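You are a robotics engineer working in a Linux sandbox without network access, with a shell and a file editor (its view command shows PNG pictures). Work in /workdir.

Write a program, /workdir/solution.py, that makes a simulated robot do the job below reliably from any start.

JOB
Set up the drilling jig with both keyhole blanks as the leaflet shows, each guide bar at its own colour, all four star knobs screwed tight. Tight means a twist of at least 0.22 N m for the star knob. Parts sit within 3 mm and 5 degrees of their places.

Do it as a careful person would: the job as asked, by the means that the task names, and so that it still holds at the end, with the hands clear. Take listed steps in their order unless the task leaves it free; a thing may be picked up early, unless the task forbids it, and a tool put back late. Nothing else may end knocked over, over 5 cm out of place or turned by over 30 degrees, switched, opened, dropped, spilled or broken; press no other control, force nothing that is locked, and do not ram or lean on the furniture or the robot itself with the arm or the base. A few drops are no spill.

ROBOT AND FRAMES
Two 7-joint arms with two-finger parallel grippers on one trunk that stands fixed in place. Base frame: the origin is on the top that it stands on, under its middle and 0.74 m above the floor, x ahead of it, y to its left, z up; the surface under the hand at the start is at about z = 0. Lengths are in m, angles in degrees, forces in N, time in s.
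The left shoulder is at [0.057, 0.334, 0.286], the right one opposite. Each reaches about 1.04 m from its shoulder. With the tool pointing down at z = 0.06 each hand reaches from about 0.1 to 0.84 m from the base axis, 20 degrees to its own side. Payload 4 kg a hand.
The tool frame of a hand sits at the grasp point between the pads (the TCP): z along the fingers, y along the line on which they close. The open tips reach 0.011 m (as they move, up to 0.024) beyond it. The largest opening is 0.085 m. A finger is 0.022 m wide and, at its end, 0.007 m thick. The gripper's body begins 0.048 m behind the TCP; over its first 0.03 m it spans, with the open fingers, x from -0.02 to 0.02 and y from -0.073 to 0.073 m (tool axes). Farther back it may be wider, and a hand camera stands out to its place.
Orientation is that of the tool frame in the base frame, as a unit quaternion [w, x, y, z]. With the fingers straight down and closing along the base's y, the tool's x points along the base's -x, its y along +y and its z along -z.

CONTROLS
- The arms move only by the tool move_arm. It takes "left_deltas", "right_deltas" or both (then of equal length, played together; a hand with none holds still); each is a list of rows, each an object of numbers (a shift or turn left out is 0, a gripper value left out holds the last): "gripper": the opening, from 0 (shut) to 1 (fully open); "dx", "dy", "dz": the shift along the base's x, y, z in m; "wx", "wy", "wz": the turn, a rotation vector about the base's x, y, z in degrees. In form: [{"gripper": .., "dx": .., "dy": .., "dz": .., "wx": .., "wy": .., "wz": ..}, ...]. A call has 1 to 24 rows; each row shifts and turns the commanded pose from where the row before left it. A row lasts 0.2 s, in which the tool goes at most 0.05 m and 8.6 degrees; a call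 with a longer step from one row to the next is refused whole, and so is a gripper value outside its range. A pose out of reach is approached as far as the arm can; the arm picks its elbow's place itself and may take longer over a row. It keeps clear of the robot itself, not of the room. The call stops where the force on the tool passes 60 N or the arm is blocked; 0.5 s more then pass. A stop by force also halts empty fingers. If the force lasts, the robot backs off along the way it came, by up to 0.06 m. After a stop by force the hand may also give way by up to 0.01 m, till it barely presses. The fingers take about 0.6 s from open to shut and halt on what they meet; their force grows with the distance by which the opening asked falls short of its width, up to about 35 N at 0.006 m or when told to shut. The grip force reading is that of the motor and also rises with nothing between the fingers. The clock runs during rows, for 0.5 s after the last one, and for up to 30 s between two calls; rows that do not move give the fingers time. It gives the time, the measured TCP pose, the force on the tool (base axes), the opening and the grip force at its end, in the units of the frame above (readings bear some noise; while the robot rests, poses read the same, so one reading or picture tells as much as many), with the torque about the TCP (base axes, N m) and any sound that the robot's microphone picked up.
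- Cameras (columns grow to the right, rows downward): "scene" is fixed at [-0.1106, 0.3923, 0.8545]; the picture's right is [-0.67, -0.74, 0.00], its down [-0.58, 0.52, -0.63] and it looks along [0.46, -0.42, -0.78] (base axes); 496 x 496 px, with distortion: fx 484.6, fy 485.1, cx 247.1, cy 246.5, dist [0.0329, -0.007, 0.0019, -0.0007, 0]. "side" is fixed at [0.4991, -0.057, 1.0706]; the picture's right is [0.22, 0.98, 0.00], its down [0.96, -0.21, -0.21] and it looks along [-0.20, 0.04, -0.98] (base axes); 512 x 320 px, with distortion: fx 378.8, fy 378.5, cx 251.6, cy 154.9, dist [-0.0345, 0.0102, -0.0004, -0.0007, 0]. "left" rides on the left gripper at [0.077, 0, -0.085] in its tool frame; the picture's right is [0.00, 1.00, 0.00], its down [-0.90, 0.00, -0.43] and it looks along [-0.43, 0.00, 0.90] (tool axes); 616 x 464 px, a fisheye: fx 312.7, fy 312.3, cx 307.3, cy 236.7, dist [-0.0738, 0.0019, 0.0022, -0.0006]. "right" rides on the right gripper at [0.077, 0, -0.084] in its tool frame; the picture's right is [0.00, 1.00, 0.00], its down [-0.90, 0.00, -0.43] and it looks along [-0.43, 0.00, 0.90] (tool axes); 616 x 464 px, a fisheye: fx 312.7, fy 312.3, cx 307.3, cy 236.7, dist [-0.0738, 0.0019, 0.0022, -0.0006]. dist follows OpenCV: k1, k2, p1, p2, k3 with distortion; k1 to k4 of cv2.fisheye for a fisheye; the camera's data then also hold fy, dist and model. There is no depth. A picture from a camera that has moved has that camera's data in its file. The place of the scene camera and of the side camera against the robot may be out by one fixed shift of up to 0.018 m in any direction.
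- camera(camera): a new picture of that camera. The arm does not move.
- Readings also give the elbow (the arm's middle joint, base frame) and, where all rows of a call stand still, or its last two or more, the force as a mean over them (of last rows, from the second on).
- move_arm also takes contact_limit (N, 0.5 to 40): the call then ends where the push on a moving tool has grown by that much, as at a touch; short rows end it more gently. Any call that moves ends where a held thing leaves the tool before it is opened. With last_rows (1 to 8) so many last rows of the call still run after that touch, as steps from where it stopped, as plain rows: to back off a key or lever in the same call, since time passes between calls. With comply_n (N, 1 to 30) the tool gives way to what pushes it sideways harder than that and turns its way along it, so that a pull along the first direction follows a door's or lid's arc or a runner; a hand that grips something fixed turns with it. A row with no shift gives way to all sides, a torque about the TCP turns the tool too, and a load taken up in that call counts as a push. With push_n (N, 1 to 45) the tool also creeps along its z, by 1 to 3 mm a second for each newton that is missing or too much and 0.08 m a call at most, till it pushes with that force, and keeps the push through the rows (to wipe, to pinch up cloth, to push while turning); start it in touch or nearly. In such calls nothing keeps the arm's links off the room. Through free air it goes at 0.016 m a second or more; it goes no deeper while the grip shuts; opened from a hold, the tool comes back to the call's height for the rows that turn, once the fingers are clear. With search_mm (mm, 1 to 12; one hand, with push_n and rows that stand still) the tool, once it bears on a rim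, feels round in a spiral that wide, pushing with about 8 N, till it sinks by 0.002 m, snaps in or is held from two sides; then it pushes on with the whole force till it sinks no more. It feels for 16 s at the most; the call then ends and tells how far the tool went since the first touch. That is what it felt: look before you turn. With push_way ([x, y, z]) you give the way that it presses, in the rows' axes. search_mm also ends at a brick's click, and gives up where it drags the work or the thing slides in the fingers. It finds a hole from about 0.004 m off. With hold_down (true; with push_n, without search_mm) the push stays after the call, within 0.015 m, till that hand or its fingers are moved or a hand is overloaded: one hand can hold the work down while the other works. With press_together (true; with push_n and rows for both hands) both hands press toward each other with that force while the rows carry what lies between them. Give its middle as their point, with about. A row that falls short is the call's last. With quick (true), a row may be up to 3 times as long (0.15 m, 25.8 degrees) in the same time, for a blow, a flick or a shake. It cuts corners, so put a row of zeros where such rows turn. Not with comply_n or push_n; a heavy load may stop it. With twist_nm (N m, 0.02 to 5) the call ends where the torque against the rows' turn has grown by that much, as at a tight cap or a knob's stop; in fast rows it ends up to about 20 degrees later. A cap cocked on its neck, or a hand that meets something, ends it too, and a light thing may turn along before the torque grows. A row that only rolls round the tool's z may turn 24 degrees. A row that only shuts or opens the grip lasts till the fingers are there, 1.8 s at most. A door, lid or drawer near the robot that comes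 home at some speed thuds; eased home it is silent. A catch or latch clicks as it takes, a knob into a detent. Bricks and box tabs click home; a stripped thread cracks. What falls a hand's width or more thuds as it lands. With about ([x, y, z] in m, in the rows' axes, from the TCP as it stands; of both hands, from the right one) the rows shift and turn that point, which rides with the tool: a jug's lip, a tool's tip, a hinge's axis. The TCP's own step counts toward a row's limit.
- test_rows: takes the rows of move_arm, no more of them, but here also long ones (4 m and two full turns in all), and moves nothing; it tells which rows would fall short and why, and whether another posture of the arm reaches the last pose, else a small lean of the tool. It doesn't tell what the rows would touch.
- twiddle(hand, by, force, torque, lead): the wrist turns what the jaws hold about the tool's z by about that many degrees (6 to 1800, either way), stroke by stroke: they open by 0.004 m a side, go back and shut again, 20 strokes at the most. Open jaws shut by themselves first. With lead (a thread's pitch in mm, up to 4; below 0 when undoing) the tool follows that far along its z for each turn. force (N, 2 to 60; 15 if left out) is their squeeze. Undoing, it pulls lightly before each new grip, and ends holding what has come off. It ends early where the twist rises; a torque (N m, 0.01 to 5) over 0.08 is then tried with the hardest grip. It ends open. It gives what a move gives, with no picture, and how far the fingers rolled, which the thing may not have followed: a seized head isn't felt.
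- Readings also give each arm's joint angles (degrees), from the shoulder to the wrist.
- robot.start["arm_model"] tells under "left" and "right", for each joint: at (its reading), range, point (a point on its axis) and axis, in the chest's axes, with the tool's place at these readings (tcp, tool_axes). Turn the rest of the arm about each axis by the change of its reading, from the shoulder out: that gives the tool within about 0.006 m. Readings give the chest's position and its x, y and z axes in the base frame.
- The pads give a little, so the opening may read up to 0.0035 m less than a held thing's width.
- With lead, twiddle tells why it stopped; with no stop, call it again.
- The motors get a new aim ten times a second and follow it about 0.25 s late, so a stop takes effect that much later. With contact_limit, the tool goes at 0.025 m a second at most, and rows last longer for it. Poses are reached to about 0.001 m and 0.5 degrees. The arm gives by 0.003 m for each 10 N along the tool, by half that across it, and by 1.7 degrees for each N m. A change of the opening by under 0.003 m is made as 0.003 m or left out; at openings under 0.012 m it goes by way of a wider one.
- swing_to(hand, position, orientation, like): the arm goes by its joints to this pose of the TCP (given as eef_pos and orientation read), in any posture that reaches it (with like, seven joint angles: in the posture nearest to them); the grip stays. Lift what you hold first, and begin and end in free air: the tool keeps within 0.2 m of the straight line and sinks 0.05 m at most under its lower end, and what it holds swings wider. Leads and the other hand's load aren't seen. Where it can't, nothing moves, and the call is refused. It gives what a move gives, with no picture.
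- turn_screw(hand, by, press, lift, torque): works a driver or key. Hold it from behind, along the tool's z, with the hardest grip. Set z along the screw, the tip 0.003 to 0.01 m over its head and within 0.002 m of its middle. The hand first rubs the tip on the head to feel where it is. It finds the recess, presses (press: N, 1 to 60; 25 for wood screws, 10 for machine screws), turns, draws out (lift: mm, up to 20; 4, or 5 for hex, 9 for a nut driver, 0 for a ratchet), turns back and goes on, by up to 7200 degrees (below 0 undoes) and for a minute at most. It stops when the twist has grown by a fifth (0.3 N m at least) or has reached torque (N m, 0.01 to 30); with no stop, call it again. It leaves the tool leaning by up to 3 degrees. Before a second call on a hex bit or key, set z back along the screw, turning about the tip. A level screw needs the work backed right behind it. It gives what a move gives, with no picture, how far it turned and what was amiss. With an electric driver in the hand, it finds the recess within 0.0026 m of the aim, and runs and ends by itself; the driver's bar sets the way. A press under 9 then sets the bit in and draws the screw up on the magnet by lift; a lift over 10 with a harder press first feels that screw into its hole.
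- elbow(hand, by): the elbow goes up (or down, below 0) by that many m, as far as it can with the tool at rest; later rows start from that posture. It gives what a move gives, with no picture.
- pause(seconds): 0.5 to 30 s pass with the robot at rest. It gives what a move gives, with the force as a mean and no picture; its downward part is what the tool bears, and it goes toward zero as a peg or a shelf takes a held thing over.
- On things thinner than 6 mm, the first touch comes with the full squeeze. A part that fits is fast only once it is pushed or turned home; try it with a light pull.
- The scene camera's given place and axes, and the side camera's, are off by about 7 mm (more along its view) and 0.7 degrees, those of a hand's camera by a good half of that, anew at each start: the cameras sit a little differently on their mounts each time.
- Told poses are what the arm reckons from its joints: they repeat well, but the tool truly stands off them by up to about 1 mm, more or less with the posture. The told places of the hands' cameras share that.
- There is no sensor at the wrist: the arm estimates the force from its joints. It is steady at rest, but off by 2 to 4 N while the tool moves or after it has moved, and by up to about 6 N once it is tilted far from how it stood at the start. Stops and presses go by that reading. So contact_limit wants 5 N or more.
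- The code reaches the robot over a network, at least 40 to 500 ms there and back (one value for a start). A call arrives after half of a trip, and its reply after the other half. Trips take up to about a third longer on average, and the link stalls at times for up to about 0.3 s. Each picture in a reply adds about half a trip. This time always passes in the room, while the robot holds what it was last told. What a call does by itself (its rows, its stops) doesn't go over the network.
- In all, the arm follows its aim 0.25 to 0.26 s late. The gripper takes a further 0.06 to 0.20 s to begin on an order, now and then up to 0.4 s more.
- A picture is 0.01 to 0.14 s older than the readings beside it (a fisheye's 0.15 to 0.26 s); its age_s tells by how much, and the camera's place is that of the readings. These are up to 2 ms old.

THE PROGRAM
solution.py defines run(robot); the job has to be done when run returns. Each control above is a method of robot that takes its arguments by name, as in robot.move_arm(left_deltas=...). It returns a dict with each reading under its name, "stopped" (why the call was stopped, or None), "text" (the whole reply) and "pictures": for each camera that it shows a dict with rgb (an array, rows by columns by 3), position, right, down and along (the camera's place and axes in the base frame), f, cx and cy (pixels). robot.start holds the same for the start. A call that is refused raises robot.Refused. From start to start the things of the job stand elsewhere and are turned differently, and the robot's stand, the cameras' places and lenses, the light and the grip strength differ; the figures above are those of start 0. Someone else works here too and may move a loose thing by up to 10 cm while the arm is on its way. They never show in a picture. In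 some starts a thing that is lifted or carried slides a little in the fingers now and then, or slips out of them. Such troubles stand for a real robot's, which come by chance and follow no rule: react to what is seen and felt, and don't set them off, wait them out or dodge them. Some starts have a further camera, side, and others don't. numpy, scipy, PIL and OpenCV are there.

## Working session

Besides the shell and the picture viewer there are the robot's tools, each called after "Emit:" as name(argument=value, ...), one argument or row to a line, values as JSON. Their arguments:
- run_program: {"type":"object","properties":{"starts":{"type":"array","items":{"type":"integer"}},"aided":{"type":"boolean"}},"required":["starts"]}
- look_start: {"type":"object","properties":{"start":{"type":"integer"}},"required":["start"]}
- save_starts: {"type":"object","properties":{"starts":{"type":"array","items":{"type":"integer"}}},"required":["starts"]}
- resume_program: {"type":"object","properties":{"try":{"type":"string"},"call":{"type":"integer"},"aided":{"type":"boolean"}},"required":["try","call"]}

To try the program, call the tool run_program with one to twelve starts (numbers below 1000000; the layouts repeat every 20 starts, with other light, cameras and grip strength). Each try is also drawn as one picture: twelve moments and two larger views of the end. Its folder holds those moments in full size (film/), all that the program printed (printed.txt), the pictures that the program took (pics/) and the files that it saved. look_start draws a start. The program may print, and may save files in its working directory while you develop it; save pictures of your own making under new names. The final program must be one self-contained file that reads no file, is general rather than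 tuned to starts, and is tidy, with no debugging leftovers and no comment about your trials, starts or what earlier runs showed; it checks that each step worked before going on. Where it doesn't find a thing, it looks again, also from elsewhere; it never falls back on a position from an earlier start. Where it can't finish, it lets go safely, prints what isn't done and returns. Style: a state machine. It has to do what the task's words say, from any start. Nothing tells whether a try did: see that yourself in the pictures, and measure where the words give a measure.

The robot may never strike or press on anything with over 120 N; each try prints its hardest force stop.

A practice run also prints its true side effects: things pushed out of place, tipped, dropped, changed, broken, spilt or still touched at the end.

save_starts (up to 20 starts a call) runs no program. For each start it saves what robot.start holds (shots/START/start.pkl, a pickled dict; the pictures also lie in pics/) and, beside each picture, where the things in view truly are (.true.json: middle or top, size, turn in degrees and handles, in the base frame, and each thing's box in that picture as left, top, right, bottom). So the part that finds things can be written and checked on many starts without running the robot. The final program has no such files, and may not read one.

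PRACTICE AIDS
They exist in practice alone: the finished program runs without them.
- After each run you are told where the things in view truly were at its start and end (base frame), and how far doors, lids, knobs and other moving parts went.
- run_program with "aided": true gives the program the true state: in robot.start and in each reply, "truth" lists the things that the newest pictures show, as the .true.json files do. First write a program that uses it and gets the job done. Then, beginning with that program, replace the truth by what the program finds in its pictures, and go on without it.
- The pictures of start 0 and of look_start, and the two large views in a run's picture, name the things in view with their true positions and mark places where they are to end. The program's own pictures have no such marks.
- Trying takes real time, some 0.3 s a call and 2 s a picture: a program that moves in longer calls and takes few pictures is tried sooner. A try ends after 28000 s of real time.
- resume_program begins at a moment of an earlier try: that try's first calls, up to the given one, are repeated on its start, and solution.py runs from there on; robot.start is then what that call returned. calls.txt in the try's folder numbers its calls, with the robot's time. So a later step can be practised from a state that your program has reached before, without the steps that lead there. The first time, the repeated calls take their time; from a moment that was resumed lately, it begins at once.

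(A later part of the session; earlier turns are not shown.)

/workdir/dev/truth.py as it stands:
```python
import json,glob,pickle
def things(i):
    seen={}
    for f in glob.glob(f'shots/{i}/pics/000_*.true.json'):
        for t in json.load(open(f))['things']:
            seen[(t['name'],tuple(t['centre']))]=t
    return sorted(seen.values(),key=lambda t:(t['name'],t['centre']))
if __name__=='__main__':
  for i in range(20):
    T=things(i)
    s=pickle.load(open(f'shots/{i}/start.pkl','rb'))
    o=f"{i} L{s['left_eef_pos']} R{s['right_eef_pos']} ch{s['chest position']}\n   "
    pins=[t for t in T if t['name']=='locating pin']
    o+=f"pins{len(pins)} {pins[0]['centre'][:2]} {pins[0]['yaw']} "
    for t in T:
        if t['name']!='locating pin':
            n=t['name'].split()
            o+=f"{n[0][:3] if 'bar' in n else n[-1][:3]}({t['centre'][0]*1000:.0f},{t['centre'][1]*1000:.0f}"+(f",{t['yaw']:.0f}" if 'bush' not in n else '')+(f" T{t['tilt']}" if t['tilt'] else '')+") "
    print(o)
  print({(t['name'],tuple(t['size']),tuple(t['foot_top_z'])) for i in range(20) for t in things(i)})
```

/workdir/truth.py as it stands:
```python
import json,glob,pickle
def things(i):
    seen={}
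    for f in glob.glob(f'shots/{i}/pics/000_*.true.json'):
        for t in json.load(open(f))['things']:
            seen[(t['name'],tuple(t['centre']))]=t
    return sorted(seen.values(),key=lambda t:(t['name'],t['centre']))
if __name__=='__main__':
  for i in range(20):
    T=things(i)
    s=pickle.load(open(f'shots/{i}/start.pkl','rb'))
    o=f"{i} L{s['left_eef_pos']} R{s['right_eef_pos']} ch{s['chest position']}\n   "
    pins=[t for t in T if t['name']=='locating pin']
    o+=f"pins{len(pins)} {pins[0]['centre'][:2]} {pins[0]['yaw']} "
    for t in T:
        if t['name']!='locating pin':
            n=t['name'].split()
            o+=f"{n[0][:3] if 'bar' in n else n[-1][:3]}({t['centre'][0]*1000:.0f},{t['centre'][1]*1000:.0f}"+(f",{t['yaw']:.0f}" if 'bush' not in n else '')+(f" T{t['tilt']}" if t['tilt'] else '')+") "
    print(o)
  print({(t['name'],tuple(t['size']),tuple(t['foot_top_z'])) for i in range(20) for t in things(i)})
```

```bash
cd /workdir && cat src/5_arm.py src/6_cell.py dev/main_survey.py dev/lib.py
```

```text
# ---------------------------------------------------------------- one arm

class Setback(Exception):
    """A step did not work; the state machine looks again and retries."""


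Posture = namedtuple("Posture", "joints slack links")
ROW_KEYS = ("dx", "dy", "dz", "wx", "wy", "wz")


def tool_pose(position, yaw, pitch=0.0):
    """A tool that points down; pitch leans its wrist toward the side of its camera."""
    return shift(*position) @ turn(z=yaw) @ turn(y=-pitch) @ POINTING_DOWN


def between(A, B, step=0.04, spin=None):
    """Poses from A (left out) to B, one for each row; `spin` is the turn about the vertical on the way."""
    spin = wrap(heading(B) - heading(A)) if spin is None else spin
    lean = rotation_between(A, turn(z=-spin) @ B)
    way = B[:3, 3] - A[:3, 3]
    count = int(np.ceil(max(1, np.linalg.norm(way) / step, np.hypot(spin, np.linalg.norm(lean)) / (7.5 * DEG))))
    return [pose(A[:3, 3] + t * way, (turn(z=t * spin) @ turn(*(t * lean)) @ A)[:3, :3])
            for t in np.arange(1, count + 1) / count]


def angle_about(axis, a, b):
    return np.arctan2(axis @ np.cross(a, b), a @ b)


class Arm:
    """Moves one hand, and keeps track of the pose that it was last told."""

    def __init__(self, robot, readings, name):
        self.robot, self.readings, self.name = robot, readings, name
        model = robot.start["arm_model"][name]
        chest = pose(robot.start["chest position"], np.array(robot.start["chest axes"]).T)
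        points = apply(chest, model["point"] + [model["tcp"]])
        self.shoulder = np.r_[points[0, :2], points[1, 2]]
        self.upper, self.fore, self.last = np.linalg.norm(np.diff(points[1::2], axis=0), axis=1)
        self.sense = -np.sign(model["axis"][0][2])
        self.aim, self.doubt = self.T, 0.0
        self.mount, self.grey = np.eye(4), np.zeros(3)
        self.parked = False

    @property
    def T(self):
        w, *xyz = self.readings[self.name + "_orientation"]
        return pose(self.readings[self.name + "_eef_pos"], Rotation.from_quat(xyz + [w]).as_matrix())

    @property
    def opening(self):
        return self.readings[self.name + "_opening"]

    @property
    def joints(self):
        return np.array(self.readings[self.name + "_joint angles"]) * DEG

    @property
    def force(self):
        return np.array(self.readings[self.name + "_wrist_force"])

    def bearing(self, T):
        wrist = T[:3, 3] - self.last * T[:3, 2] - self.shoulder
        return np.arctan2(wrist[1], wrist[0])

    def posture(self, T):
        """The joint angles for a tool pose with the elbow up, the reach to spare, and the elbow and wrist."""
        wrist = T[:3, 3] - self.last * T[:3, 2]
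        way = wrist - self.shoulder
        span = np.linalg.norm(way)
        slack = min(span - 0.248, self.upper + self.fore - 0.008 - span, np.hypot(*way[:2]) - 0.1)
        lift = np.arccos(np.clip((span ** 2 + self.upper ** 2 - self.fore ** 2) / (2 * span * self.upper), -1, 1))
        hinge = unit(np.cross(UP, way))
        upper = (turn(*(-lift * hinge))[:3, :3]) @ way / span
        elbow = self.shoulder + self.upper * upper
        fore = unit(wrist - elbow)
        bend = unit(np.cross(fore, T[:3, 2]))
        bend *= np.sign(bend @ hinge + 1e-9)
        joints = np.array([-self.sense * self.bearing(T), angle_about(hinge, UP, upper), 0,
                           angle_about(hinge, upper, fore), self.sense * angle_about(fore, hinge, bend),
                           angle_about(bend, fore, T[:3, 2]), self.sense * angle_about(T[:3, 2], bend, -T[:3, 1])])
        return Posture(joints, min(slack, (112 * DEG - abs(joints[5])) * 0.3), (elbow, wrist))

    def spin_to(self, goal):
        """The turn about the vertical, short or long, that takes the wrist to the goal within its range."""
        T = self.T
        wanted = (-self.sense * (self.posture(goal).joints[6] - self.joints[6])
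                  + wrap(self.bearing(goal) - self.bearing(T)))
        return wanted + wrap(heading(goal) - heading(T) - wanted)

    def call(self, control, **arguments):
        reply = getattr(self.robot, control)(**arguments)
        self.readings.update({key: value for key, value in reply.items() if key != "pictures"})
        return reply

    def rows(self, poses):
        steps = zip([self.aim] + poses, poses)
        return [dict(zip(ROW_KEYS, map(float, np.r_[B[:3, 3] - A[:3, 3], rotation_between(A, B) / DEG])))
                for A, B in steps]

    def forget_aim(self):
        self.aim, self.doubt = self.T, 10.0

    def follow(self, poses, free=True, opening=None, **options):
        """Run through the poses, one row each; gives why the arm stopped, or None.

        After a free move the reading scatters about the aim, so it refines what is known of the aim.
        """
        while poses:
            part, poses = poses[:24], poses[24:]
            rows = self.rows(part)
            if opening is not None:
                rows[0]["gripper"] = float(np.clip(opening / FULL_OPENING, 0, 1))
            stopped = self.call("move_arm", **{self.name + "_deltas": rows}, **options)["stopped"]
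            if stopped or "push_n" in options or "comply_n" in options:
                self.forget_aim()
                return stopped
            self.aim = part[-1]
        if free:
            gain = (self.doubt + 0.05) / (self.doubt + 1.05)
            self.aim = pose(self.aim[:3, 3] + gain * (self.T - self.aim)[:3, 3],
                            (turn(*gain * rotation_between(self.aim, self.T)) @ self.aim)[:3, :3])
            self.doubt = gain
        return None

    def move(self, goal, step=0.03, **options):
        return self.follow(between(self.aim, goal, step), **options)

    def rise(self, height, step=0.02, **options):
        return self.move(shift(z=height) @ self.aim, step, **options)

    def grip(self, opening):
        self.follow([self.aim], free=False, opening=opening)

    def can_follow(self, poses):
        """Whether the robot's own check lets the arm through the poses."""
        picks = poses[::-1][::len(poses) // 24 + 1][::-1]
        return "fall short" not in self.robot.test_rows(**{self.name + "_deltas": self.rows(picks)})["text"]

    def raise_elbow(self):
        sag = self.posture(self.T).links[0][2] - self.readings[self.name + "_elbow"][2]
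        if sag > 0.03:
            self.call("elbow", hand=self.name, by=float(sag - 0.005))

    def swing(self, goal, joints):
        x, y, z, w = Rotation.from_matrix(goal[:3, :3]).as_quat()
        self.call("swing_to", hand=self.name, position=goal[:3, 3].tolist(), orientation=[w, x, y, z],
                  like=(joints / DEG).tolist())
        self.forget_aim()

    def look(self):
        self.call("pause", seconds=0.5)
        data = self.call("camera", camera=self.name)["pictures"][self.name]
        return Picture(data, self.mount, self.grey, placed(finger_boxes(self.opening) + [PALM], self.T))


# ---------------------------------------------------------------- both arms among the obstacles

BODY_POINTS = np.vstack([box.skin(20 * MM) for box in HAND_BODY])
LOW_THINGS = 0.032      # loose parts and their holders are all lower than this


def finger_points(opening, pitch):
    return np.vstack([box.skin(pitch) for box in finger_boxes(opening)])


def clearance(points, boxes, most=0.03):
    """The least distance from the points to the boxes, up to `most`."""
    middle = (points.min(axis=0) + points.max(axis=0))[None] / 2
    radius = np.linalg.norm(points - middle, axis=1).max()
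    near = [box for box in boxes if box.distance(middle)[0] < radius + most]
    return min([most] + [box.distance(points).min() for box in near])


def penalty(room, wanted, needed):
    """A cost that rises as the room shrinks below what is wanted, and steeply below what is needed."""
    return 4 * max(0.0, 1 - room / wanted) ** 2 + (100 + 1e4 * (needed - room) if room < needed else 0)


class Cell:
    """Chooses poses and paths for the hands; one works while the other is parked."""

    def __init__(self, robot):
        self.robot, self.readings = robot, dict(robot.start)
        self.arms = [Arm(robot, self.readings, name) for name in ("left", "right")]
        self.arm = None
        self.plate = np.eye(4)
        self.leaflets = []
        self.jig = list(PLATE.solids) + STUD_SOLIDS     # in the plate's frame; grows as parts go on
        self.tall = []                                  # other things that rise above the loose parts
        self.random = np.random.default_rng(0)

    def obstacles(self):
        bases = [cylinder(52, (0, 350)).at(shift(*arm.shoulder[:2])) for arm in self.arms]
        return (TRUNK + bases + placed(self.jig, self.plate) + self.tall
                + [LEAFLET_SOLID.at(T) for T in self.leaflets])

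    def reach_cost(self, arm, T):
        """How awkward the pose is for this arm: reach, wrist range, and its links near the trunk."""
        joints, slack, (elbow, wrist) = arm.posture(T)
        links = np.vstack([np.linspace(arm.shoulder, elbow, 5)[2:], np.linspace(elbow, wrist, 6)])
        return (penalty(slack, 0.05, 0.0) + penalty(np.pi - abs(joints[6]), 50 * DEG, 12 * DEG)
                + penalty(abs(joints[5]), 20 * DEG, 0.0)
                + penalty(clearance(links, TRUNK, 0.1) - 0.05, 0.03, 0.005))

    def body_cost(self, T, boxes, wanted=0.015):
        points = apply(T, BODY_POINTS)
        return penalty(min(clearance(points, boxes, wanted), points[:, 2].min() - LOW_THINGS), wanted, 4 * MM)

    def change_cost(self, arm, T):
        """The bother of getting there: waking a parked arm, and turning the wrist."""
        return 1.5 * (arm is not self.arm) + 0.25 * abs(arm.posture(T).joints[6] - arm.joints[6])

    # ------------------------------------------------------------ paths

    def routes(self, arm, goal, height):
        """Lists of (pose, share of the turn done), the plain one first, then ever bolder detours."""
        start, spin = arm.aim, arm.spin_to(goal)

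        def lifted(T, z):
            return shift(z=max(0.0, z - T[2, 3])) @ T

        for attempt in range(150):
            z = height + (0 if attempt == 0 else self.random.choice([0, 0.04, 0.1, 0.17]))
            first, last = start, goal
            if attempt > 5 and self.random.random() < 0.5:
                first = shift(*self.random.normal(0, 0.04, 2)) @ start
            if attempt > 5 and self.random.random() < 0.3:
                last = shift(*self.random.normal(0, 0.04, 2)) @ goal
            corners = [(first, 0), (lifted(first, z), 0), (lifted(last, z), 1), (last, 1), (goal, 1)]
            if attempt > 2:
                line = between(corners[1][0], corners[2][0], spin=spin)
                k = self.random.integers(len(line))
                place = line[self.random.integers(len(line))][:3, 3] + [*self.random.normal(0, 0.03 + attempt * MM, 2), 0]
                corners.insert(2, (pose(place, line[k][:3, :3]), (k + 1) / len(line)))
            legs = [between(A, B, spin=spin * (b - a)) for (A, a), (B, b) in zip([(start, 0)] + corners, corners)
                    if b != a or not np.allclose(A, B, atol=1e-4)]
            yield legs

    def travel(self, arm, goal, load=(), opening=None):
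        """Take the hand, with the boxes it holds (tool frame), through free air to the goal."""
        self.use(arm)
        self.fly(arm, goal, load, opening)

    def fly(self, arm, goal, load=(), opening=None):
        other = self.arms[arm is self.arms[0]]
        boxes = self.obstacles() + placed(HAND_BODY, other.T)
        widths = {arm.opening, arm.opening if opening is None else opening}
        cloud = np.vstack([BODY_POINTS] + [finger_points(width, 12 * MM) for width in widths]
                          + [box.skin(8 * MM) for box in load])
        ends = [clearance(apply(T, cloud), boxes) for T in (arm.aim, goal)]
        slack = min(0.0, arm.posture(arm.aim).slack - 0.005)

        def passable(T):
            needed = min([0.012] + [room - MM + 0.1 * np.linalg.norm((T - end)[:3, 3])
                                    for room, end in zip(ends, (arm.aim, goal))])
            return arm.posture(T).slack >= slack and clearance(apply(T, cloud), boxes) >= needed

        hang = -min(apply(pose(rotation=T[:3, :3]), cloud)[:, 2].min() for T in (arm.aim, goal))
        arm.raise_elbow()
        asked = 0
        for legs in self.routes(arm, goal, 0.105 + hang):
            poses = sum(legs, [])
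            halves = [between(A, B, 1.0)[0] @ shift() for A, B in zip([arm.aim] + poses, poses)]
            for half, A in zip(halves, [arm.aim] + poses):
                half[:3, 3] = (half[:3, 3] + A[:3, 3]) / 2
            if not all(map(passable, poses + halves)):
                continue
            if not poses or arm.can_follow(poses):
                break
            asked += 1
            if asked == 6:
                raise Setback("the arm can't follow any clear path")
        else:
            raise Setback("no clear path")
        for leg in legs:
            for part in np.array_split(np.array(leg), np.ceil(len(leg) / 14)):
                stopped = arm.follow(list(part), opening=opening)
                if stopped:
                    raise Setback("stopped on the way: " + stopped)
                arm.raise_elbow()
        if np.linalg.norm((arm.T - goal)[:3, 3]) > 5 * MM or np.linalg.norm(rotation_between(arm.T, goal)) > 3 * DEG:
            arm.forget_aim()
            raise Setback("the hand fell short")

    def park(self, arm):
        """Move an arm aside, along the table and away from the other."""
        if arm.parked:
            return
        other = self.arms[arm is self.arms[0]]
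        side = self.plate[:3, 1] * np.sign(self.plate[:3, 1] @ (arm.shoulder - other.shoulder))
        place = np.r_[(arm.shoulder + 0.26 * side)[:2], 0.3]
        poses = [tool_pose(place, yaw) for yaw in np.arange(0, 360, 20) * DEG]
        self.fly(arm, min(poses, key=lambda T: self.reach_cost(arm, T) + self.change_cost(arm, T)))
        arm.parked = True

    def use(self, arm):
        self.park(self.arms[arm is self.arms[0]])
        self.arm, arm.parked = arm, False

    # ------------------------------------------------------------ looking

    def view(self, point, height, pitch=0.0, arms=None):
        """A picture from about `height` straight above the point, by whichever hand gets there best."""
        boxes, options = self.obstacles(), []
        for yaw, (extra, back, lean, cost) in itertools.product(
                np.arange(0, 360, 15) * DEG,
                [(0, 0, 0, 0), (0.04, 0, 0, 1), (0.03, 0.05, 0, 2), (0.02, 0, 15, 2), (0.09, 0.03, 0, 3),
                 (0.06, 0.11, -10, 4), (0.1, 0.16, -15, 6)]):
            T = tool_pose((0, 0, 0), yaw, pitch + lean * DEG)
            eye = apply(planar(*point[:2], yaw), [-back, 0, height + extra])
            T[:3, 3] = eye - T[:3, :3] @ CAMERA_AT
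            options += [(cost + self.reach_cost(arm, T) + self.change_cost(arm, T), arm, T) for arm in arms or self.arms]
        options.sort(key=lambda option: option[0])
        fingers = finger_points(FULL_OPENING, 12 * MM)
        options = [(cost + self.body_cost(T, boxes, 0.03) + penalty(clearance(apply(T, fingers), boxes), 0.03, 0.01), arm, T)
                   for cost, arm, T in options[:80]]
        for cost, arm, T in sorted(options, key=lambda option: option[0])[:3]:
            if cost < 100:
                try:
                    self.travel(arm, T, opening=FULL_OPENING)
                    return arm.look()
                except Setback as setback:
                    print("view:", setback)
        raise Setback("no hand can look there")

    def calibrate(self, arm):
        """Turn the wrist alone above the plate to learn how the camera sits; gives the pictures."""
        toward = unit(np.r_[(arm.shoulder - self.plate[:3, 3])[:2], 0])
        places = [np.r_[self.plate[:2, 3], 0.19] + toward * d for d in (0, 0.03, -0.03, 0.06, -0.06, 0.09, 0.12, 0.15)]
        places = [place for place in places if arm.posture(tool_pose(place, 0)).slack > 0.03]
        if not places:
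            raise Setback("the plate is out of reach")
        bearing = arm.bearing(tool_pose(places[0], 0))
        rolls = np.array([125, 0, -125]) * DEG * np.sign(arm.joints[6] + 1e-6)
        goals = [tool_pose(places[0], bearing + np.pi - arm.sense * roll) for roll in rolls]
        self.travel(arm, goals[0], opening=FULL_OPENING)
        joints, views = arm.posture(goals[0]).joints, []
        for roll, goal in zip(rolls, goals):
            arm.swing(goal, np.r_[joints[:6], roll])
            picture = arm.look()
            found = measure_plate(picture, self.plate)
            if found is not None:
                views.append((picture, found))
        if len(views) < 2:
            raise Setback("the plate isn't in the pictures")
        mount, plate, error = solve_mount(views)
        print(f"{arm.name} camera: {np.round(mount[:3, 3] / MM, 2)} {np.round(rotation_between(np.eye(4), mount) / MM, 1)} plate {np.round(plate[:3, 3] / MM, 1)} {np.round(rotation_between(np.eye(4), plate) / MM, 1)} {error:.2f} {len(views)}")  # DEV
        if error > 0.6:
            raise Setback("the pictures of the plate disagree")
        middle = apply(plate, np.c_[circle(25 * MM), np.full(24, PLATE_TOP * MM)])
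        arm.mount, arm.grey = mount, np.median([picture.colour_at(middle) for picture, _ in views
                                                if picture.shows(middle).any()], axis=0)
        self.plate = planar(*plate[:2, 3], heading(plate))
        for picture, _ in views:
            picture.regrade(arm.grey)
        return [picture for picture, _ in views]

def run(robot):
    import pickle,time
    cell = Cell(robot)
    grid = Grid((0.3, 0), 0.8, 4 * MM)
    found = sorted((f for data in robot.start["pictures"].values() for f in spot_plate(Picture(data), grid)), key=lambda f: -f[0])
    print([(round(s, 2), np.round(T[:2, 3], 3)) for s, T in found])
    cell.plate = found[0][1]
    spots = [(x, y) for y in (0.33, 0.1, -0.15, -0.4) for x in (-0.15, 0.15)]
    album = []
    for arm in cell.arms:
        try:
            album += cell.calibrate(arm)
        except Setback as e:
            print('CAL', e); continue
        for x, y in spots:
            p = apply(cell.plate, [x, y, 0])
            if min(cell.arms, key=lambda a: np.linalg.norm(a.shoulder - p)) is arm:
                try:
                    album.append(cell.view(p, 0.38, 12 * DEG, [arm]))
                except Setback as e:
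                    print('VIEW', x, y, e)
    cell.leaflets = spot_leaflets(album, Grid(cell.plate[:2, 3], 0.9, 4 * MM))
    for T in cell.leaflets: print('leaflet', np.round(apply(inverse(cell.plate), T[:3, 3]), 3), np.round(rotation_between(np.eye(4), inverse(cell.plate) @ T) / DEG, 1))
    pickle.dump(dict(plate=cell.plate, mount={a.name: a.mount for a in cell.arms}, grey={a.name: a.grey for a in cell.arms}), open('cal.pkl', 'wb'))
import sys,time,glob,json,pickle,os;sys.path.insert(0,'dev')
from cam import save,grid as tile
import truth
def start(i): return pickle.load(open(f'shots/{i}/start.pkl','rb'))
exec(''.join(open(f).read() for f in sorted(glob.glob('src/*.py'))))
np.set_printoptions(suppress=True,precision=3,linewidth=170)
def data(f):
    p=json.load(open(f[:-4]+'.json')); p['rgb']=cv2.imread(f)[...,::-1].copy(); return p
def clsim(p):
    c=p.classes(); im=np.zeros(p.image.shape,np.float32)+np.clip(60+50*c['light'],0,255)[...,None]
    for k,col in dict(paper=(255,255,255),wood=(160,110,60),red=(255,0,0),blue=(0,60,255),gold=(255,255,0)).items():
        im=im*(1-c[k][...,None])+c[k][...,None]*np.array(col)
    return im.astype(np.uint8)
```

View /workdir/start0/pics/000_scene.png

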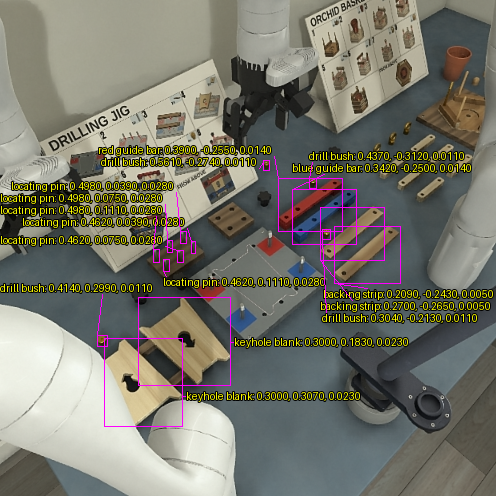

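```bash
cd /workdir && cat dev/cam.py dev/truth.py && ls runs/008_start0 runs/008_start0/pics runs/006_start0 runs/004_start0 && cat runs/008_start0/printed.txt && python3 truth.py | head -60
```

```text
import numpy as np, cv2, pickle, json
class Cam:
    def __init__(s,p):
        s.p=p; s.rgb=p.get('rgb'); s.c=np.array(p['position'],float)
        M=np.array([p['right'],p['down'],p['along']],float); u,_,vt=np.linalg.svd(M); s.R=u@vt
        s.f=np.array([p['f'],p.get('fy',p['f'])]); s.pp=np.array([p['cx'],p['cy']]); s.k=p.get('dist',[0]*5); s.fish=p.get('model')=='fisheye'
    def proj(s,P):
        Q=(np.asarray(P,float)-s.c)@s.R.T; k=s.k
        if s.fish:
            r=np.hypot(Q[...,0],Q[...,1])+1e-12; t=np.arctan2(r,Q[...,2]); t2=t*t
            d=t*(1+t2*(k[0]+t2*(k[1]+t2*(k[2]+t2*k[3]))))
            return Q[...,:2]*(d/r)[...,None]*s.f+s.pp
        x=Q[...,0]/Q[...,2]; y=Q[...,1]/Q[...,2]; r2=x*x+y*y; g=1+r2*(k[0]+r2*(k[1]+r2*k[4]))
        return np.stack([x*g+2*k[2]*x*y+k[3]*(r2+2*x*x),y*g+k[2]*(r2+2*y*y)+2*k[3]*x*y],-1)*s.f+s.pp
    def ray(s,uv):
        m=(np.asarray(uv,float)-s.pp)/s.f; k=s.k
        d=np.linalg.norm(m,axis=-1)+1e-12; t=d.copy()
        if s.fish:
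            for _ in range(12):
                t2=t*t; t=d/(1+t2*(k[0]+t2*(k[1]+t2*(k[2]+t2*k[3]))))
            v=np.concatenate([m*(np.sin(t)/d)[...,None],np.cos(t)[...,None]],-1)
        else:
            for _ in range(8): t=d/(1+t*t*(k[0]+t*t*k[1]))
            v=np.concatenate([m*(t/d)[...,None],np.ones_like(t)[...,None]],-1); v/=np.linalg.norm(v,axis=-1,keepdims=True)
        return v@s.R
    def at(s,uv,z):
        v=s.ray(uv); return s.c+v*((z-s.c[2])/v[...,2])[...,None]
    def plane(s,o,eu,ev,nu,nv):
        u,v=np.meshgrid(np.arange(nu),np.arange(nv)); P=np.array(o)+u[...,None]*np.array(eu)+v[...,None]*np.array(ev)
        m=s.proj(P).astype(np.float32); return cv2.remap(s.rgb,m[...,0],m[...,1],cv2.INTER_CUBIC)
    def ortho(s,cx,cy,z,hx,hy,res):
        return s.plane([cx+hx,cy+hy,z],[0,-res,0],[-res,0,0],int(round(2*hy/res))+1,int(round(2*hx/res))+1)
def tri(obs):
    A=np.zeros((3,3));b=np.zeros(3)
    for c,uv in obs:
        v=c.ray(uv);M=np.eye(3)-np.outer(v,v);A+=M;b+=M@c.c
    P=np.linalg.solve(A,b); return P,[np.round(c.proj(P)-uv,1) for c,uv in obs]
def load(f):
    if f.endswith('.pkl'): return Cam(pickle.load(open(f,'rb'))[0])
    p=json.load(open(f[:-4]+'.json')); p['rgb']=cv2.imread(f)[...,::-1].copy(); return Cam(p)
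def save(im,f='/tmp/a.png',k=1):
    im=np.ascontiguousarray(im[...,::-1]) if im.ndim==3 else im
    if k!=1: im=cv2.resize(im,None,fx=k,fy=k,interpolation=cv2.INTER_CUBIC)
    cv2.imwrite(f,im)
def grid(ims,n):
    h=max(i.shape[0] for i in ims);w=max(i.shape[1] for i in ims)
    ims=[np.pad(i,((0,h-i.shape[0]+2),(0,w-i.shape[1]+2),(0,0))) for i in ims]
    while len(ims)%n: ims.append(np.zeros_like(ims[0]))
    return np.vstack([np.hstack(ims[i:i+n]) for i in range(0,len(ims),n)])
def view(c,P,half,n=400):
    """perspective crop looking at P, up = world up / +x"""
    P=np.array(P,float); a=P-c.c; a/=np.linalg.norm(a); up=np.array([0,0,1.]) if a[2]>-0.97 else np.array([1.,0,0])
    r=np.cross(a,up); r/=np.linalg.norm(r); d=np.cross(a,r); res=2*half/n
    return c.plane(P-r*half-d*half,r*res,d*res,n,n)
def ogrid(c,cx,cy,z,hx,hy,res,step=0.01,gamma=1):
    im=c.ortho(cx,cy,z,hx,hy,res); im=(255*(im/255.)**gamma).astype(np.uint8); o=im.copy()
    for k in range(-int(hx/step),int(hx/step)+1):
        v=int(round((hx-k*step)/res)); cv2.line(o,(0,v),(o.shape[1],v),(0,255,0),1); cv2.putText(im,f'{k*step*1e3:.0f}',(0,v),0,0.35,(255,255,0),1)
    for k in range(-int(hy/step),int(hy/step)+1):
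        u=int(round((hy-k*step)/res)); cv2.line(o,(u,0),(u,o.shape[0]),(0,255,0),1); cv2.putText(im,f'{k*step*1e3:.0f}',(u,10),0,0.35,(255,255,0),1)
    return cv2.addWeighted(im,0.8,o,0.2,0)
import json,glob,pickle
def things(i):
    seen={}
    for f in glob.glob(f'shots/{i}/pics/000_*.true.json'):
        for t in json.load(open(f))['things']:
            seen[(t['name'],tuple(t['centre']))]=t
    return sorted(seen.values(),key=lambda t:(t['name'],t['centre']))
if __name__=='__main__':
  for i in range(20):
    T=things(i)
    s=pickle.load(open(f'shots/{i}/start.pkl','rb'))
    o=f"{i} L{s['left_eef_pos']} R{s['right_eef_pos']} ch{s['chest position']}\n   "
    pins=[t for t in T if t['name']=='locating pin']
    o+=f"pins{len(pins)} {pins[0]['centre'][:2]} {pins[0]['yaw']} "
    for t in T:
        if t['name']!='locating pin':
            n=t['name'].split()
            o+=f"{n[0][:3] if 'bar' in n else n[-1][:3]}({t['centre'][0]*1000:.0f},{t['centre'][1]*1000:.0f}"+(f",{t['yaw']:.0f}" if 'bush' not in n else '')+(f" T{t['tilt']}" if t['tilt'] else '')+") "
    print(o)
  print({(t['name'],tuple(t['size']),tuple(t['foot_top_z'])) for i in range(20) for t in things(i)})
runs/004_start0:
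bars1.pkl
bars2.pkl
bars3.pkl
blank1.pkl
blank2.pkl
bush1.pkl
bush2.pkl
calls.txt
film
film.png
knob1.pkl
knob2.pkl
leafA.pkl
leafB.pkl
leafC.pkl
leafD.pkl
leafE.pkl
leafF.pkl
pics
pins.pkl
plate1.pkl
plate2.pkl
plate3.pkl
plate4.pkl
printed.txt
solution.py
strip.pkl

runs/006_start0:
blank.pkl
block.pkl
blue.pkl
calls.txt
film
film.png
g0.25.pkl
g0.5.pkl
g0.pkl
gside.pkl
knob1.pkl
knob2.pkl
pics
pins.pkl
post1.pkl
printed.txt
red.pkl
rot0.pkl
rot1.pkl
rot2.pkl
rot3.pkl
solution.py
strip.pkl
tilt0.pkl
tilt1.pkl
tilt2.pkl
tilt3.pkl

runs/008_start0:
cal.pkl
calls.txt
film
film.png
pics
printed.txt
solution.py

runs/008_start0/pics:
000_left.json
000_left.png
000_right.json
000_right.png
000_scene.json
000_scene.png
000_side.json
000_side.png
012_left.json
012_left.png
016_left.json
016_left.png
020_left.json
020_left.png
025_left.json
025_left.png
030_left.json
030_left.png
035_left.json
035_left.png
039_left.json
039_left.png
056_right.json
056_right.png
060_right.json
060_right.png
064_right.json
064_right.png
069_right.json
069_right.png
073_right.json
073_right.png
078_right.json
078_right.png
082_right.json
082_right.png
[(0.68, array([ 0.308, -0.016])), (0.67, array([ 0.316, -0.012])), (0.54, array([ 0.32 , -0.008])), (0.36, array([ 0.308, -0.012]))]
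left camera: [ 1.22 -2.96 -1.5 ] [-1.2 -3.5 -2. ] plate [314.6  -8.8   0. ] [ 1.2 -2.4  6.1] 0.23 3
right camera: [-1.02 -2.7  -3.02] [5.6 0.6 0.8] plate [313.5 -10.6  -0. ] [-0.3 -1.8  3.8] 0.22 3
leaflet [ 0.23  -0.01  -0.004] [  1.5 -60.6   0.6]
leaflet [-0.358  0.503 -0.004] [ 10.  -60.2  13.8]
0 L[0.4617, 0.2865, 0.2831] R[0.3692, -0.0724, 0.3263] ch[0.0001, -0.0, 0.2859]
   pins6 [0.462, 0.039] -90.0 str(209,-243,91) str(270,-265,-89) blu(342,-250,-90) bus(304,-213) bus(414,299) bus(437,-312) bus(561,-274) bla(300,183,-90) bla(300,307,90) red(390,-255,-90) 
1 L[0.4252, 0.3391, 0.2715] R[0.3748, -0.0251, 0.2759] ch[-0.0001, -0.0001, 0.2858]
   pins6 [0.412, 0.089] -90.0 str(167,-192,-87) str(226,-225,-87) blu(290,-184,-83) bus(132,-3) bus(374,81) bus(380,131) bus(416,321) bla(250,233,-90) bla(250,357,90) red(346,-213,-89) 
2 L[0.5194, 0.5045, 0.2867] R[0.3748, -0.0347, 0.3258] ch[0.0001, 0.0001, 0.2857]
   pins6 [0.462, 0.139] -90.0 str(75,-170,132) str(242,-192,78) blu(326,-197,-78) bus(171,-40) bus(261,-55) bus(371,-36) bus(435,333) bla(300,283,-90) bla(300,407,90) red(399,-158,-84) 
3 L[0.4588, 0.5018, 0.2745] R[0.3763, -0.0114, 0.3259] ch[0.0001, 0.0, 0.2858]
   pins6 [0.462, 0.139] -90.0 str(149,-174,-101) str(230,-176,-96) blu(337,-148,-92) bus(439,-134) bus(439,111 T90) bus(440,-55) bus(504,-150) bla(300,283,-90) bla(300,407,90) red(397,-163,-92) 
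4 L[0.3863, 0.2486, 0.3588] R[0.447, -0.1065, 0.2664] ch[0.0, -0.0001, 0.2858]
   pins6 [0.412, 0.039] -90.0 str(20,-233,177) str(160,-280,-96) blu(282,-233,-91) bus(124,-143) bus(427,166) bus(451,4) bus(459,211) bla(250,183,-90) bla(250,307,90) red(373,-369,-68) 
5 L[0.4865, 0.5233, 0.3141] R[0.3758, 0.0128, 0.3192] ch[-0.0001, -0.0, 0.2859]
   pins6 [0.462, 0.139] -90.0 str(157,-179,-25) str(282,-150,-90) blu(340,-170,-95) bus(138,-4) bus(424,191) bus(440,-192) bus(440,349) bla(300,283,-90) bla(300,407,90) red(396,-161,-91) 
6 L[0.5363, 0.491, 0.2733] R[0.376, -0.0115, 0.3148] ch[-0.0001, -0.0002, 0.2857]
   pins6 [0.354, 0.054] -135.0 str(-52,198,-164) str(-14,98,-137) blu(52,-94,-137) bus(181,-165) bus(351,18) bus(387,161) bus(496,119) bla(342,271,-135) bla(429,358,45) red(110,-115,-142) 
7 L[0.4303, 0.1625, 0.2685] R[0.4681, -0.2756, 0.3409] ch[-0.0002, -0.0, 0.2861]
   pins6 [0.462, -0.061] -90.0 str(71,-231,-179) str(238,-384,-72) blu(333,-345,-91) bus(177,-89) bus(379,-462) bus(409,54) bus(514,-252 T90) bla(300,83,-90) bla(300,207,90) red(391,-331,-90) 
8 L[0.4025, 0.4805, 0.3127] R[0.3756, 0.0206, 0.3609] ch[-0.0, -0.0001, 0.2858]
   pins6 [0.462, 0.439] -90.0 str(86,162,66) str(272,162,-87) blu(337,135,-93) bus(159,320) bus(179,275) bus(423,372) bus(572,61) bla(300,583,-90) bla(300,707,90) red(386,163,-93) 
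9 L[0.4087, 0.2117, 0.3493] R[0.359, -0.1119, 0.3549] ch[-0.0, 0.0, 0.2858]
   pins6 [0.462, 0.039] -90.0 str(112,-199,-167) str(260,-268,-100) blu(335,-337,93) bus(181,14) bus(200,-30) bus(428,-382) bus(432,-68) bla(300,183,-90) bla(300,307,90) red(385,-274,-90) 
10 L[0.4722, 0.4806, 0.3558] R[0.3752, 0.0144, 0.33] ch[0.0, 0.0001, 0.2857]
   pins6 [0.462, 0.139] -90.0 str(66,-148,-128) str(243,-173,-65) blu(342,-150,-90) bus(189,160) bus(333,-28) bus(409,-321) bus(427,194) bla(300,283,-90) bla(300,407,90) red(398,-186,-80) 
11 L[0.3832, 0.2539, 0.359] R[0.3639, -0.0933, 0.3615] ch[-0.0, -0.0, 0.2859]
   pins6 [0.462, 0.039] -90.0 str(175,-310,-86) str(275,-283,-86) blu(340,-290,-82) bus(167,-178) bus(419,236) bus(425,-34) bus(558,-227) bla(300,183,-90) bla(300,307,90) red(407,-253,-89) 
12 L[0.3405, 0.1582, 0.3682] R[0.445, -0.1144, 0.2695] ch[0.0001, -0.0001, 0.2857]
   pins6 [0.412, -0.011] -90.0 str(97,-96,97) str(415,-331,-80) blu(293,-300,-87) bus(191,-267) bus(375,127) bus(376,23) bus(383,-22) bla(250,133,-90) bla(250,257,90) red(339,-301,-91) 
13 L[0.3985, 0.3695, 0.3237] R[0.3752, -0.0253, 0.3319] ch[-0.0, -0.0, 0.2859]
   pins6 [0.462, 0.139] -90.0 str(170,-174,-138) str(287,-135,-91) blu(335,-142,-92) bus(171,134) bus(431,134) bus(456,81) bus(488,329) bla(300,283,-90) bla(300,407,90) red(382,-150,-90) 
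14 L[0.4628, 0.5732, 0.2715] R[0.3752, 0.0245, 0.3128] ch[0.0001, 0.0, 0.2857]
   pins6 [0.462, 0.139] -90.0 str(141,-192,34) str(269,-172,-93) blu(342,-150,-90) bus(137,56) bus(276,229 T90) bus(342,-29) bus(424,268) bla(300,283,-90) bla(300,407,90) red(399,-157,-83) 
15 L[0.4549, 0.297, 0.3662] R[0.4414, -0.1287, 0.2714] ch[0.0, -0.0001, 0.2857]
   pins6 [0.462, 0.039] -90.0 str(179,-268,82) str(272,-239,-97) blu(337,-268,-96) bus(165,86) bus(416,-177) bus(465,-349) bus(493,-2) bla(300,183,-90) bla(300,307,90) red(394,-308,91) 
16 L[0.4079, 0.3587, 0.271] R[0.3758, 0.0138, 0.2864] ch[-0.0001, -0.0001, 0.2856]
   pins6 [0.412, 0.089] -90.0 str(112,-175,140) str(232,-200,-90) blu(281,-223,-86) bus(368,173) bus(378,119) bus(428,-82) bus(441,40) bla(250,233,-90) bla(250,357,90) red(343,-198,-83) 
17 L[0.3865, 0.2493, 0.2986] R[0.3637, -0.0944, 0.3577] ch[0.0001, -0.0001, 0.2858]
   pins6 [0.462, 0.039] -90.0 str(67,-167,52) str(220,-250,-90) blu(315,-279,-107) bus(178,-156) bus(368,110) bus(465,-16) bus(497,-273) bla(300,183,-90) bla(300,307,90) red(418,-290,-68) 
18 L[0.4477, 0.1056, 0.2865] R[0.4107, -0.2064, 0.352] ch[-0.0002, 0.0001, 0.2857]
   pins6 [0.462, -0.061] -90.0 str(166,-204,97) str(207,-408,157) blu(342,-374,-88) bus(424,-172) bus(455,-260) bus(518,-281) bus(606,-371) bla(300,83,-90) bla(300,207,90) red(404,-365,-81) 
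19 L[0.448, 0.3072, 0.2876] R[0.3629, -0.0987, 0.3663] ch[-0.0, -0.0, 0.2857]
   pins6 [0.462, 0.039] -90.0 str(62,-168,-47) str(184,-169,-88) blu(339,-281,-89) bus(182,3) bus(258,-233) bus(474,174) bus(515,-205) bla(300,183,-90) bla(300,307,90) red(390,-284,-86) 
{('drill bush', (0.016, 0.016, 0.021), (-0.004, 0.019)), ('keyhole blank', (0.106, 0.16, 0.01), (0.018, 0.028)), ('blue guide bar', (0.19, 0.024, 0.029), (0.0, 0.029)), ('locating pin', (0.008, 0.008, 0.046), (0.005, 0.051)), ('drill bush', (0.016, 0.016, 0.021), (-0.002, 0.018)), ('backing strip', (0.19, 0.03, 0.01), (0.0, 0.01)), ('red guide bar', (0.19, 0.024, 0.029), (0.0, 0.029)), ('drill bush', (0.016, 0.016, 0.021), (0.0, 0.021))}
```

Emit:
run_program(
  starts=[1,3,5,6],
)

```text
start 1: the program ran to its end; ended at 119 s after 67 calls; force stops 0; side effects: none; picture: runs/009_start1/film.png
truly, at the start (base frame, m): locating pin middle [0.412, 0.161, 0.028], turned -90.0 degrees; locating pin middle [0.412, 0.125, 0.028], turned -90.0 degrees; locating pin middle [0.412, 0.089, 0.028], turned -90.0 degrees; locating pin middle [0.448, 0.161, 0.028], turned -90.0 degrees; locating pin middle [0.448, 0.125, 0.028], turned -90.0 degrees; locating pin middle [0.448, 0.089, 0.028], turned -90.0 degrees; backing strip middle [0.167, -0.192, 0.005], turned -87.0 degrees; keyhole blank middle [0.25, 0.233, 0.023], turned -90.0 degrees; blue guide bar middle [0.29, -0.184, 0.014], turned -83.0 degrees; drill bush middle [0.374, 0.081, 0.011], turned 103.0 degrees; drill bush middle [0.132, -0.003, 0.011], turned -56.0 degrees; backing strip middle [0.226, -0.225, 0.005], turned -87.0 degrees; keyhole blank middle [0.25, 0.357, 0.023], turned 90.0 degrees; red guide bar middle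 [0.346, -0.213, 0.014], turned -89.0 degrees; drill bush middle [0.38, 0.131, 0.011], turned 118.0 degrees; drill bush middle [0.416, 0.321, 0.011], turned 169.0 degrees
truly, at the end (base frame, m): locating pin middle [0.412, 0.161, 0.028], turned -90.0 degrees; locating pin middle [0.412, 0.125, 0.028], turned -90.0 degrees; locating pin middle [0.412, 0.089, 0.028], turned -90.0 degrees; locating pin middle [0.448, 0.161, 0.028], turned -90.0 degrees; locating pin middle [0.448, 0.125, 0.028], turned -90.0 degrees; locating pin middle [0.448, 0.089, 0.028], turned -90.0 degrees; backing strip middle [0.167, -0.192, 0.005], turned -87.0 degrees; keyhole blank middle [0.25, 0.233, 0.023], turned -90.0 degrees; blue guide bar middle [0.29, -0.184, 0.014], turned -83.0 degrees; drill bush middle [0.374, 0.081, 0.011], turned 103.0 degrees; drill bush middle [0.132, -0.003, 0.011], turned -56.0 degrees; backing strip middle [0.226, -0.225, 0.005], turned -87.0 degrees; keyhole blank middle [0.25, 0.357, 0.023], turned 90.0 degrees; red guide bar middle [0.346, -0.213, 0.014], turned -89.0 degrees; drill bush middle [0.38, 0.131, 0.011], turned 118.0 degrees; drill bush middle [0.416, 0.321, 0.011], turned 169.0 degrees
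[(0.7, array([0.264, 0.056])), (0.69, array([0.268, 0.036])), (0.69, array([0.264, 0.036])), (0.4, array([0.264, 0.04 ]))]
left camera: [ 1.35  2.7  -3.76] [0.9 6.5 3.1] plate [ 2.638e+02  3.930e+01 -1.000e-01] [ 0.6 -2.5 -3.5] 0.21 3
right camera: [ 3.31 -0.09  2.69] [ 0.6  1.2 -0.5] plate [2.636e+02 4.000e+01 1.000e-01] [ 0.1 -2.1 -5.3] 0.21 3
leaflet [ 0.239 -0.027 -0.005] [  0.7 -60.5   0.1]

start 3: the program ran to its end; ended at 131 s after 68 calls; force stops 0; side effects: none; picture: runs/009_start3/film.png
truly, at the start (base frame, m): locating pin middle [0.462, 0.211, 0.028], turned -90.0 degrees; locating pin middle [0.462, 0.175, 0.028], turned -90.0 degrees; locating pin middle [0.462, 0.139, 0.028], turned -90.0 degrees; locating pin middle [0.498, 0.211, 0.028], turned -90.0 degrees; locating pin middle [0.498, 0.175, 0.028], turned -90.0 degrees; locating pin middle [0.498, 0.139, 0.028], turned -90.0 degrees; backing strip middle [0.149, -0.174, 0.005], turned -101.0 degrees; keyhole blank middle [0.3, 0.283, 0.023], turned -90.0 degrees; blue guide bar middle [0.337, -0.148, 0.014], turned -92.0 degrees; drill bush middle [0.439, 0.111, 0.008], turned 91.0 degrees; drill bush middle [0.504, -0.15, 0.011], turned 16.0 degrees; backing strip middle [0.23, -0.176, 0.005], turned -96.0 degrees; keyhole blank middle [0.3, 0.407, 0.023], turned 90.0 degrees; red guide bar middle [0.397, -0.163, 0.014], turned -92.0 degrees; drill bush middle [0.44, -0.055, 0.011], turned -69.0 degrees; drill bush middle [0.439, -0.134, 0.011], turned 101.0 degrees
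truly, at the end (base frame, m): locating pin middle [0.462, 0.211, 0.028], turned -90.0 degrees; locating pin middle [0.462, 0.175, 0.028], turned -90.0 degrees; locating pin middle [0.462, 0.139, 0.028], turned -90.0 degrees; locating pin middle [0.498, 0.211, 0.028], turned -90.0 degrees; locating pin middle [0.498, 0.175, 0.028], turned -90.0 degrees; locating pin middle [0.498, 0.139, 0.028], turned -90.0 degrees; backing strip middle [0.149, -0.174, 0.005], turned -101.0 degrees; keyhole blank middle [0.3, 0.283, 0.023], turned -90.0 degrees; blue guide bar middle [0.337, -0.148, 0.014], turned -92.0 degrees; drill bush middle [0.439, 0.111, 0.008], turned 91.0 degrees; drill bush middle [0.504, -0.15, 0.011], turned 16.0 degrees; backing strip middle [0.23, -0.176, 0.005], turned -96.0 degrees; keyhole blank middle [0.3, 0.407, 0.023], turned 90.0 degrees; red guide bar middle [0.397, -0.163, 0.014], turned -92.0 degrees; drill bush middle [0.44, -0.055, 0.011], turned -69.0 degrees; drill bush middle [0.439, -0.134, 0.011], turned 101.0 degrees
[(0.7, array([0.308, 0.084])), (0.64, array([0.312, 0.084])), (0.6, array([0.3  , 0.104]))]
left camera: [ 5.25 -2.11  3.01] [-0.2 -1.9 -2. ] plate [3.142e+02 9.020e+01 1.000e-01] [-0.4 -3.2  2.7] 0.24 3
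right camera: [3.08 1.52 2.74] [-5.7  6.   2.1] plate [314.5  89.6   0. ] [-0.5 -2.4 -3.8] 0.21 3
leaflet [ 0.243  0.013 -0.008] [  0.5 -60.6   0.7]

start 5: the program ran to its end; ended at 140 s after 67 calls; force stops 0; side effects: none; picture: runs/009_start5/film.png
truly, at the start (base frame, m): locating pin middle [0.462, 0.211, 0.028], turned -90.0 degrees; locating pin middle [0.462, 0.175, 0.028], turned -90.0 degrees; locating pin middle [0.462, 0.139, 0.028], turned -90.0 degrees; locating pin middle [0.498, 0.211, 0.028], turned -90.0 degrees; locating pin middle [0.498, 0.175, 0.028], turned -90.0 degrees; locating pin middle [0.498, 0.139, 0.028], turned -90.0 degrees; backing strip middle [0.157, -0.179, 0.005], turned -25.0 degrees; keyhole blank middle [0.3, 0.283, 0.023], turned -90.0 degrees; blue guide bar middle [0.34, -0.17, 0.014], turned -95.0 degrees; drill bush middle [0.44, -0.192, 0.011], turned -49.0 degrees; drill bush middle [0.138, -0.004, 0.011], turned 140.0 degrees; backing strip middle [0.282, -0.15, 0.005], turned -90.0 degrees; keyhole blank middle [0.3, 0.407, 0.023], turned 90.0 degrees; red guide bar middle [0.396, -0.161, 0.014], turned -91.0 degrees; drill bush middle [0.44, 0.349, 0.011], turned 31.0 degrees; drill bush middle [0.424, 0.191, 0.011], turned 49.0 degrees
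truly, at the end (base frame, m): locating pin middle [0.462, 0.211, 0.028], turned -90.0 degrees; locating pin middle [0.462, 0.175, 0.028], turned -90.0 degrees; locating pin middle [0.462, 0.139, 0.028], turned -90.0 degrees; locating pin middle [0.498, 0.211, 0.028], turned -90.0 degrees; locating pin middle [0.498, 0.175, 0.028], turned -90.0 degrees; locating pin middle [0.498, 0.139, 0.028], turned -90.0 degrees; backing strip middle [0.157, -0.179, 0.005], turned -25.0 degrees; keyhole blank middle [0.3, 0.283, 0.023], turned -90.0 degrees; blue guide bar middle [0.34, -0.17, 0.014], turned -95.0 degrees; drill bush middle [0.44, -0.192, 0.011], turned -49.0 degrees; drill bush middle [0.138, -0.004, 0.011], turned 140.0 degrees; backing strip middle [0.282, -0.15, 0.005], turned -90.0 degrees; keyhole blank middle [0.3, 0.407, 0.023], turned 90.0 degrees; red guide bar middle [0.396, -0.161, 0.014], turned -91.0 degrees; drill bush middle [0.44, 0.349, 0.011], turned 31.0 degrees; drill bush middle [0.424, 0.191, 0.011], turned 49.0 degrees
[(0.73, array([0.312, 0.132])), (0.72, array([0.312, 0.088])), (0.57, array([0.328, 0.06 ]))]
left camera: [-1.87 -3.15 -2.28] [-7.  -3.9 -1.9] plate [316.2  89.1  -0. ] [-0.5 -3.1  8. ] 0.23 3
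right camera: [ 2.29 -0.53  3.98] [1.2 3.1 1.2] plate [3.145e+02 9.030e+01 1.000e-01] [ 0.3 -3.3 -0.2] 0.23 3
leaflet [ 0.236 -0.001 -0.008] [  0.4 -60.7   0.5]

start 6: the program ran to its end; ended at 58 s after 33 calls; force stops 0; side effects: none; picture: runs/009_start6/film.png
truly, at the start (base frame, m): locating pin middle [0.405, 0.105, 0.028], turned -135.0 degrees; locating pin middle [0.38, 0.08, 0.028], turned -135.0 degrees; locating pin middle [0.354, 0.054, 0.028], turned -135.0 degrees; locating pin middle [0.431, 0.08, 0.028], turned -135.0 degrees; locating pin middle [0.405, 0.054, 0.028], turned -135.0 degrees; locating pin middle [0.38, 0.029, 0.028], turned -135.0 degrees; backing strip middle [-0.052, 0.198, 0.005], turned -164.0 degrees; keyhole blank middle [0.342, 0.271, 0.023], turned -135.0 degrees; blue guide bar middle [0.052, -0.094, 0.014], turned -137.0 degrees; drill bush middle [0.387, 0.161, 0.011], turned -12.0 degrees; drill bush middle [0.181, -0.165, 0.011], turned 158.0 degrees; backing strip middle [-0.014, 0.098, 0.005], turned -137.0 degrees; keyhole blank middle [0.429, 0.358, 0.023], turned 45.0 degrees; red guide bar middle [0.11, -0.115, 0.014], turned -142.0 degrees; drill bush middle [0.496, 0.119, 0.011], turned -71.0 degrees; drill bush middle [0.351, 0.018, 0.011], turned 152.0 degrees
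truly, at the end (base frame, m): locating pin middle [0.405, 0.105, 0.028], turned -135.0 degrees; locating pin middle [0.38, 0.08, 0.028], turned -135.0 degrees; locating pin middle [0.354, 0.054, 0.028], turned -135.0 degrees; locating pin middle [0.431, 0.08, 0.028], turned -135.0 degrees; locating pin middle [0.405, 0.054, 0.028], turned -135.0 degrees; locating pin middle [0.38, 0.029, 0.028], turned -135.0 degrees; backing strip middle [-0.052, 0.198, 0.005], turned -164.0 degrees; keyhole blank middle [0.342, 0.271, 0.023], turned -135.0 degrees; blue guide bar middle [0.052, -0.094, 0.014], turned -137.0 degrees; drill bush middle [0.387, 0.161, 0.011], turned -12.0 degrees; drill bush middle [0.181, -0.165, 0.011], turned 158.0 degrees; backing strip middle [-0.014, 0.098, 0.005], turned -137.0 degrees; keyhole blank middle [0.429, 0.358, 0.023], turned 45.0 degrees; red guide bar middle [0.11, -0.115, 0.014], turned -142.0 degrees; drill bush middle [0.496, 0.119, 0.011], turned -71.0 degrees; drill bush middle [0.351, 0.018, 0.011], turned 152.0 degrees
[(0.72, array([0.216, 0.116])), (0.68, array([0.212, 0.124])), (0.48, array([0.216, 0.12 ]))]
CAL stopped on the way: stopped in row 1 (right hand): the arm was blocked (upper arm on something outside); the commanded pose is now the measured one
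right camera: [ 1.67 -0.91 -0.48] [1.3 5.  1.9] plate [215.2 124.6   0. ] [  -0.8   -2.5 -788.9] 0.26 3
leaflet [ 0.233 -0.036 -0.006] [ -0.3 -60.8   0.5]
leaflet [-0.105  0.2    0.   ] [  0.1 -61.    0.2]
```

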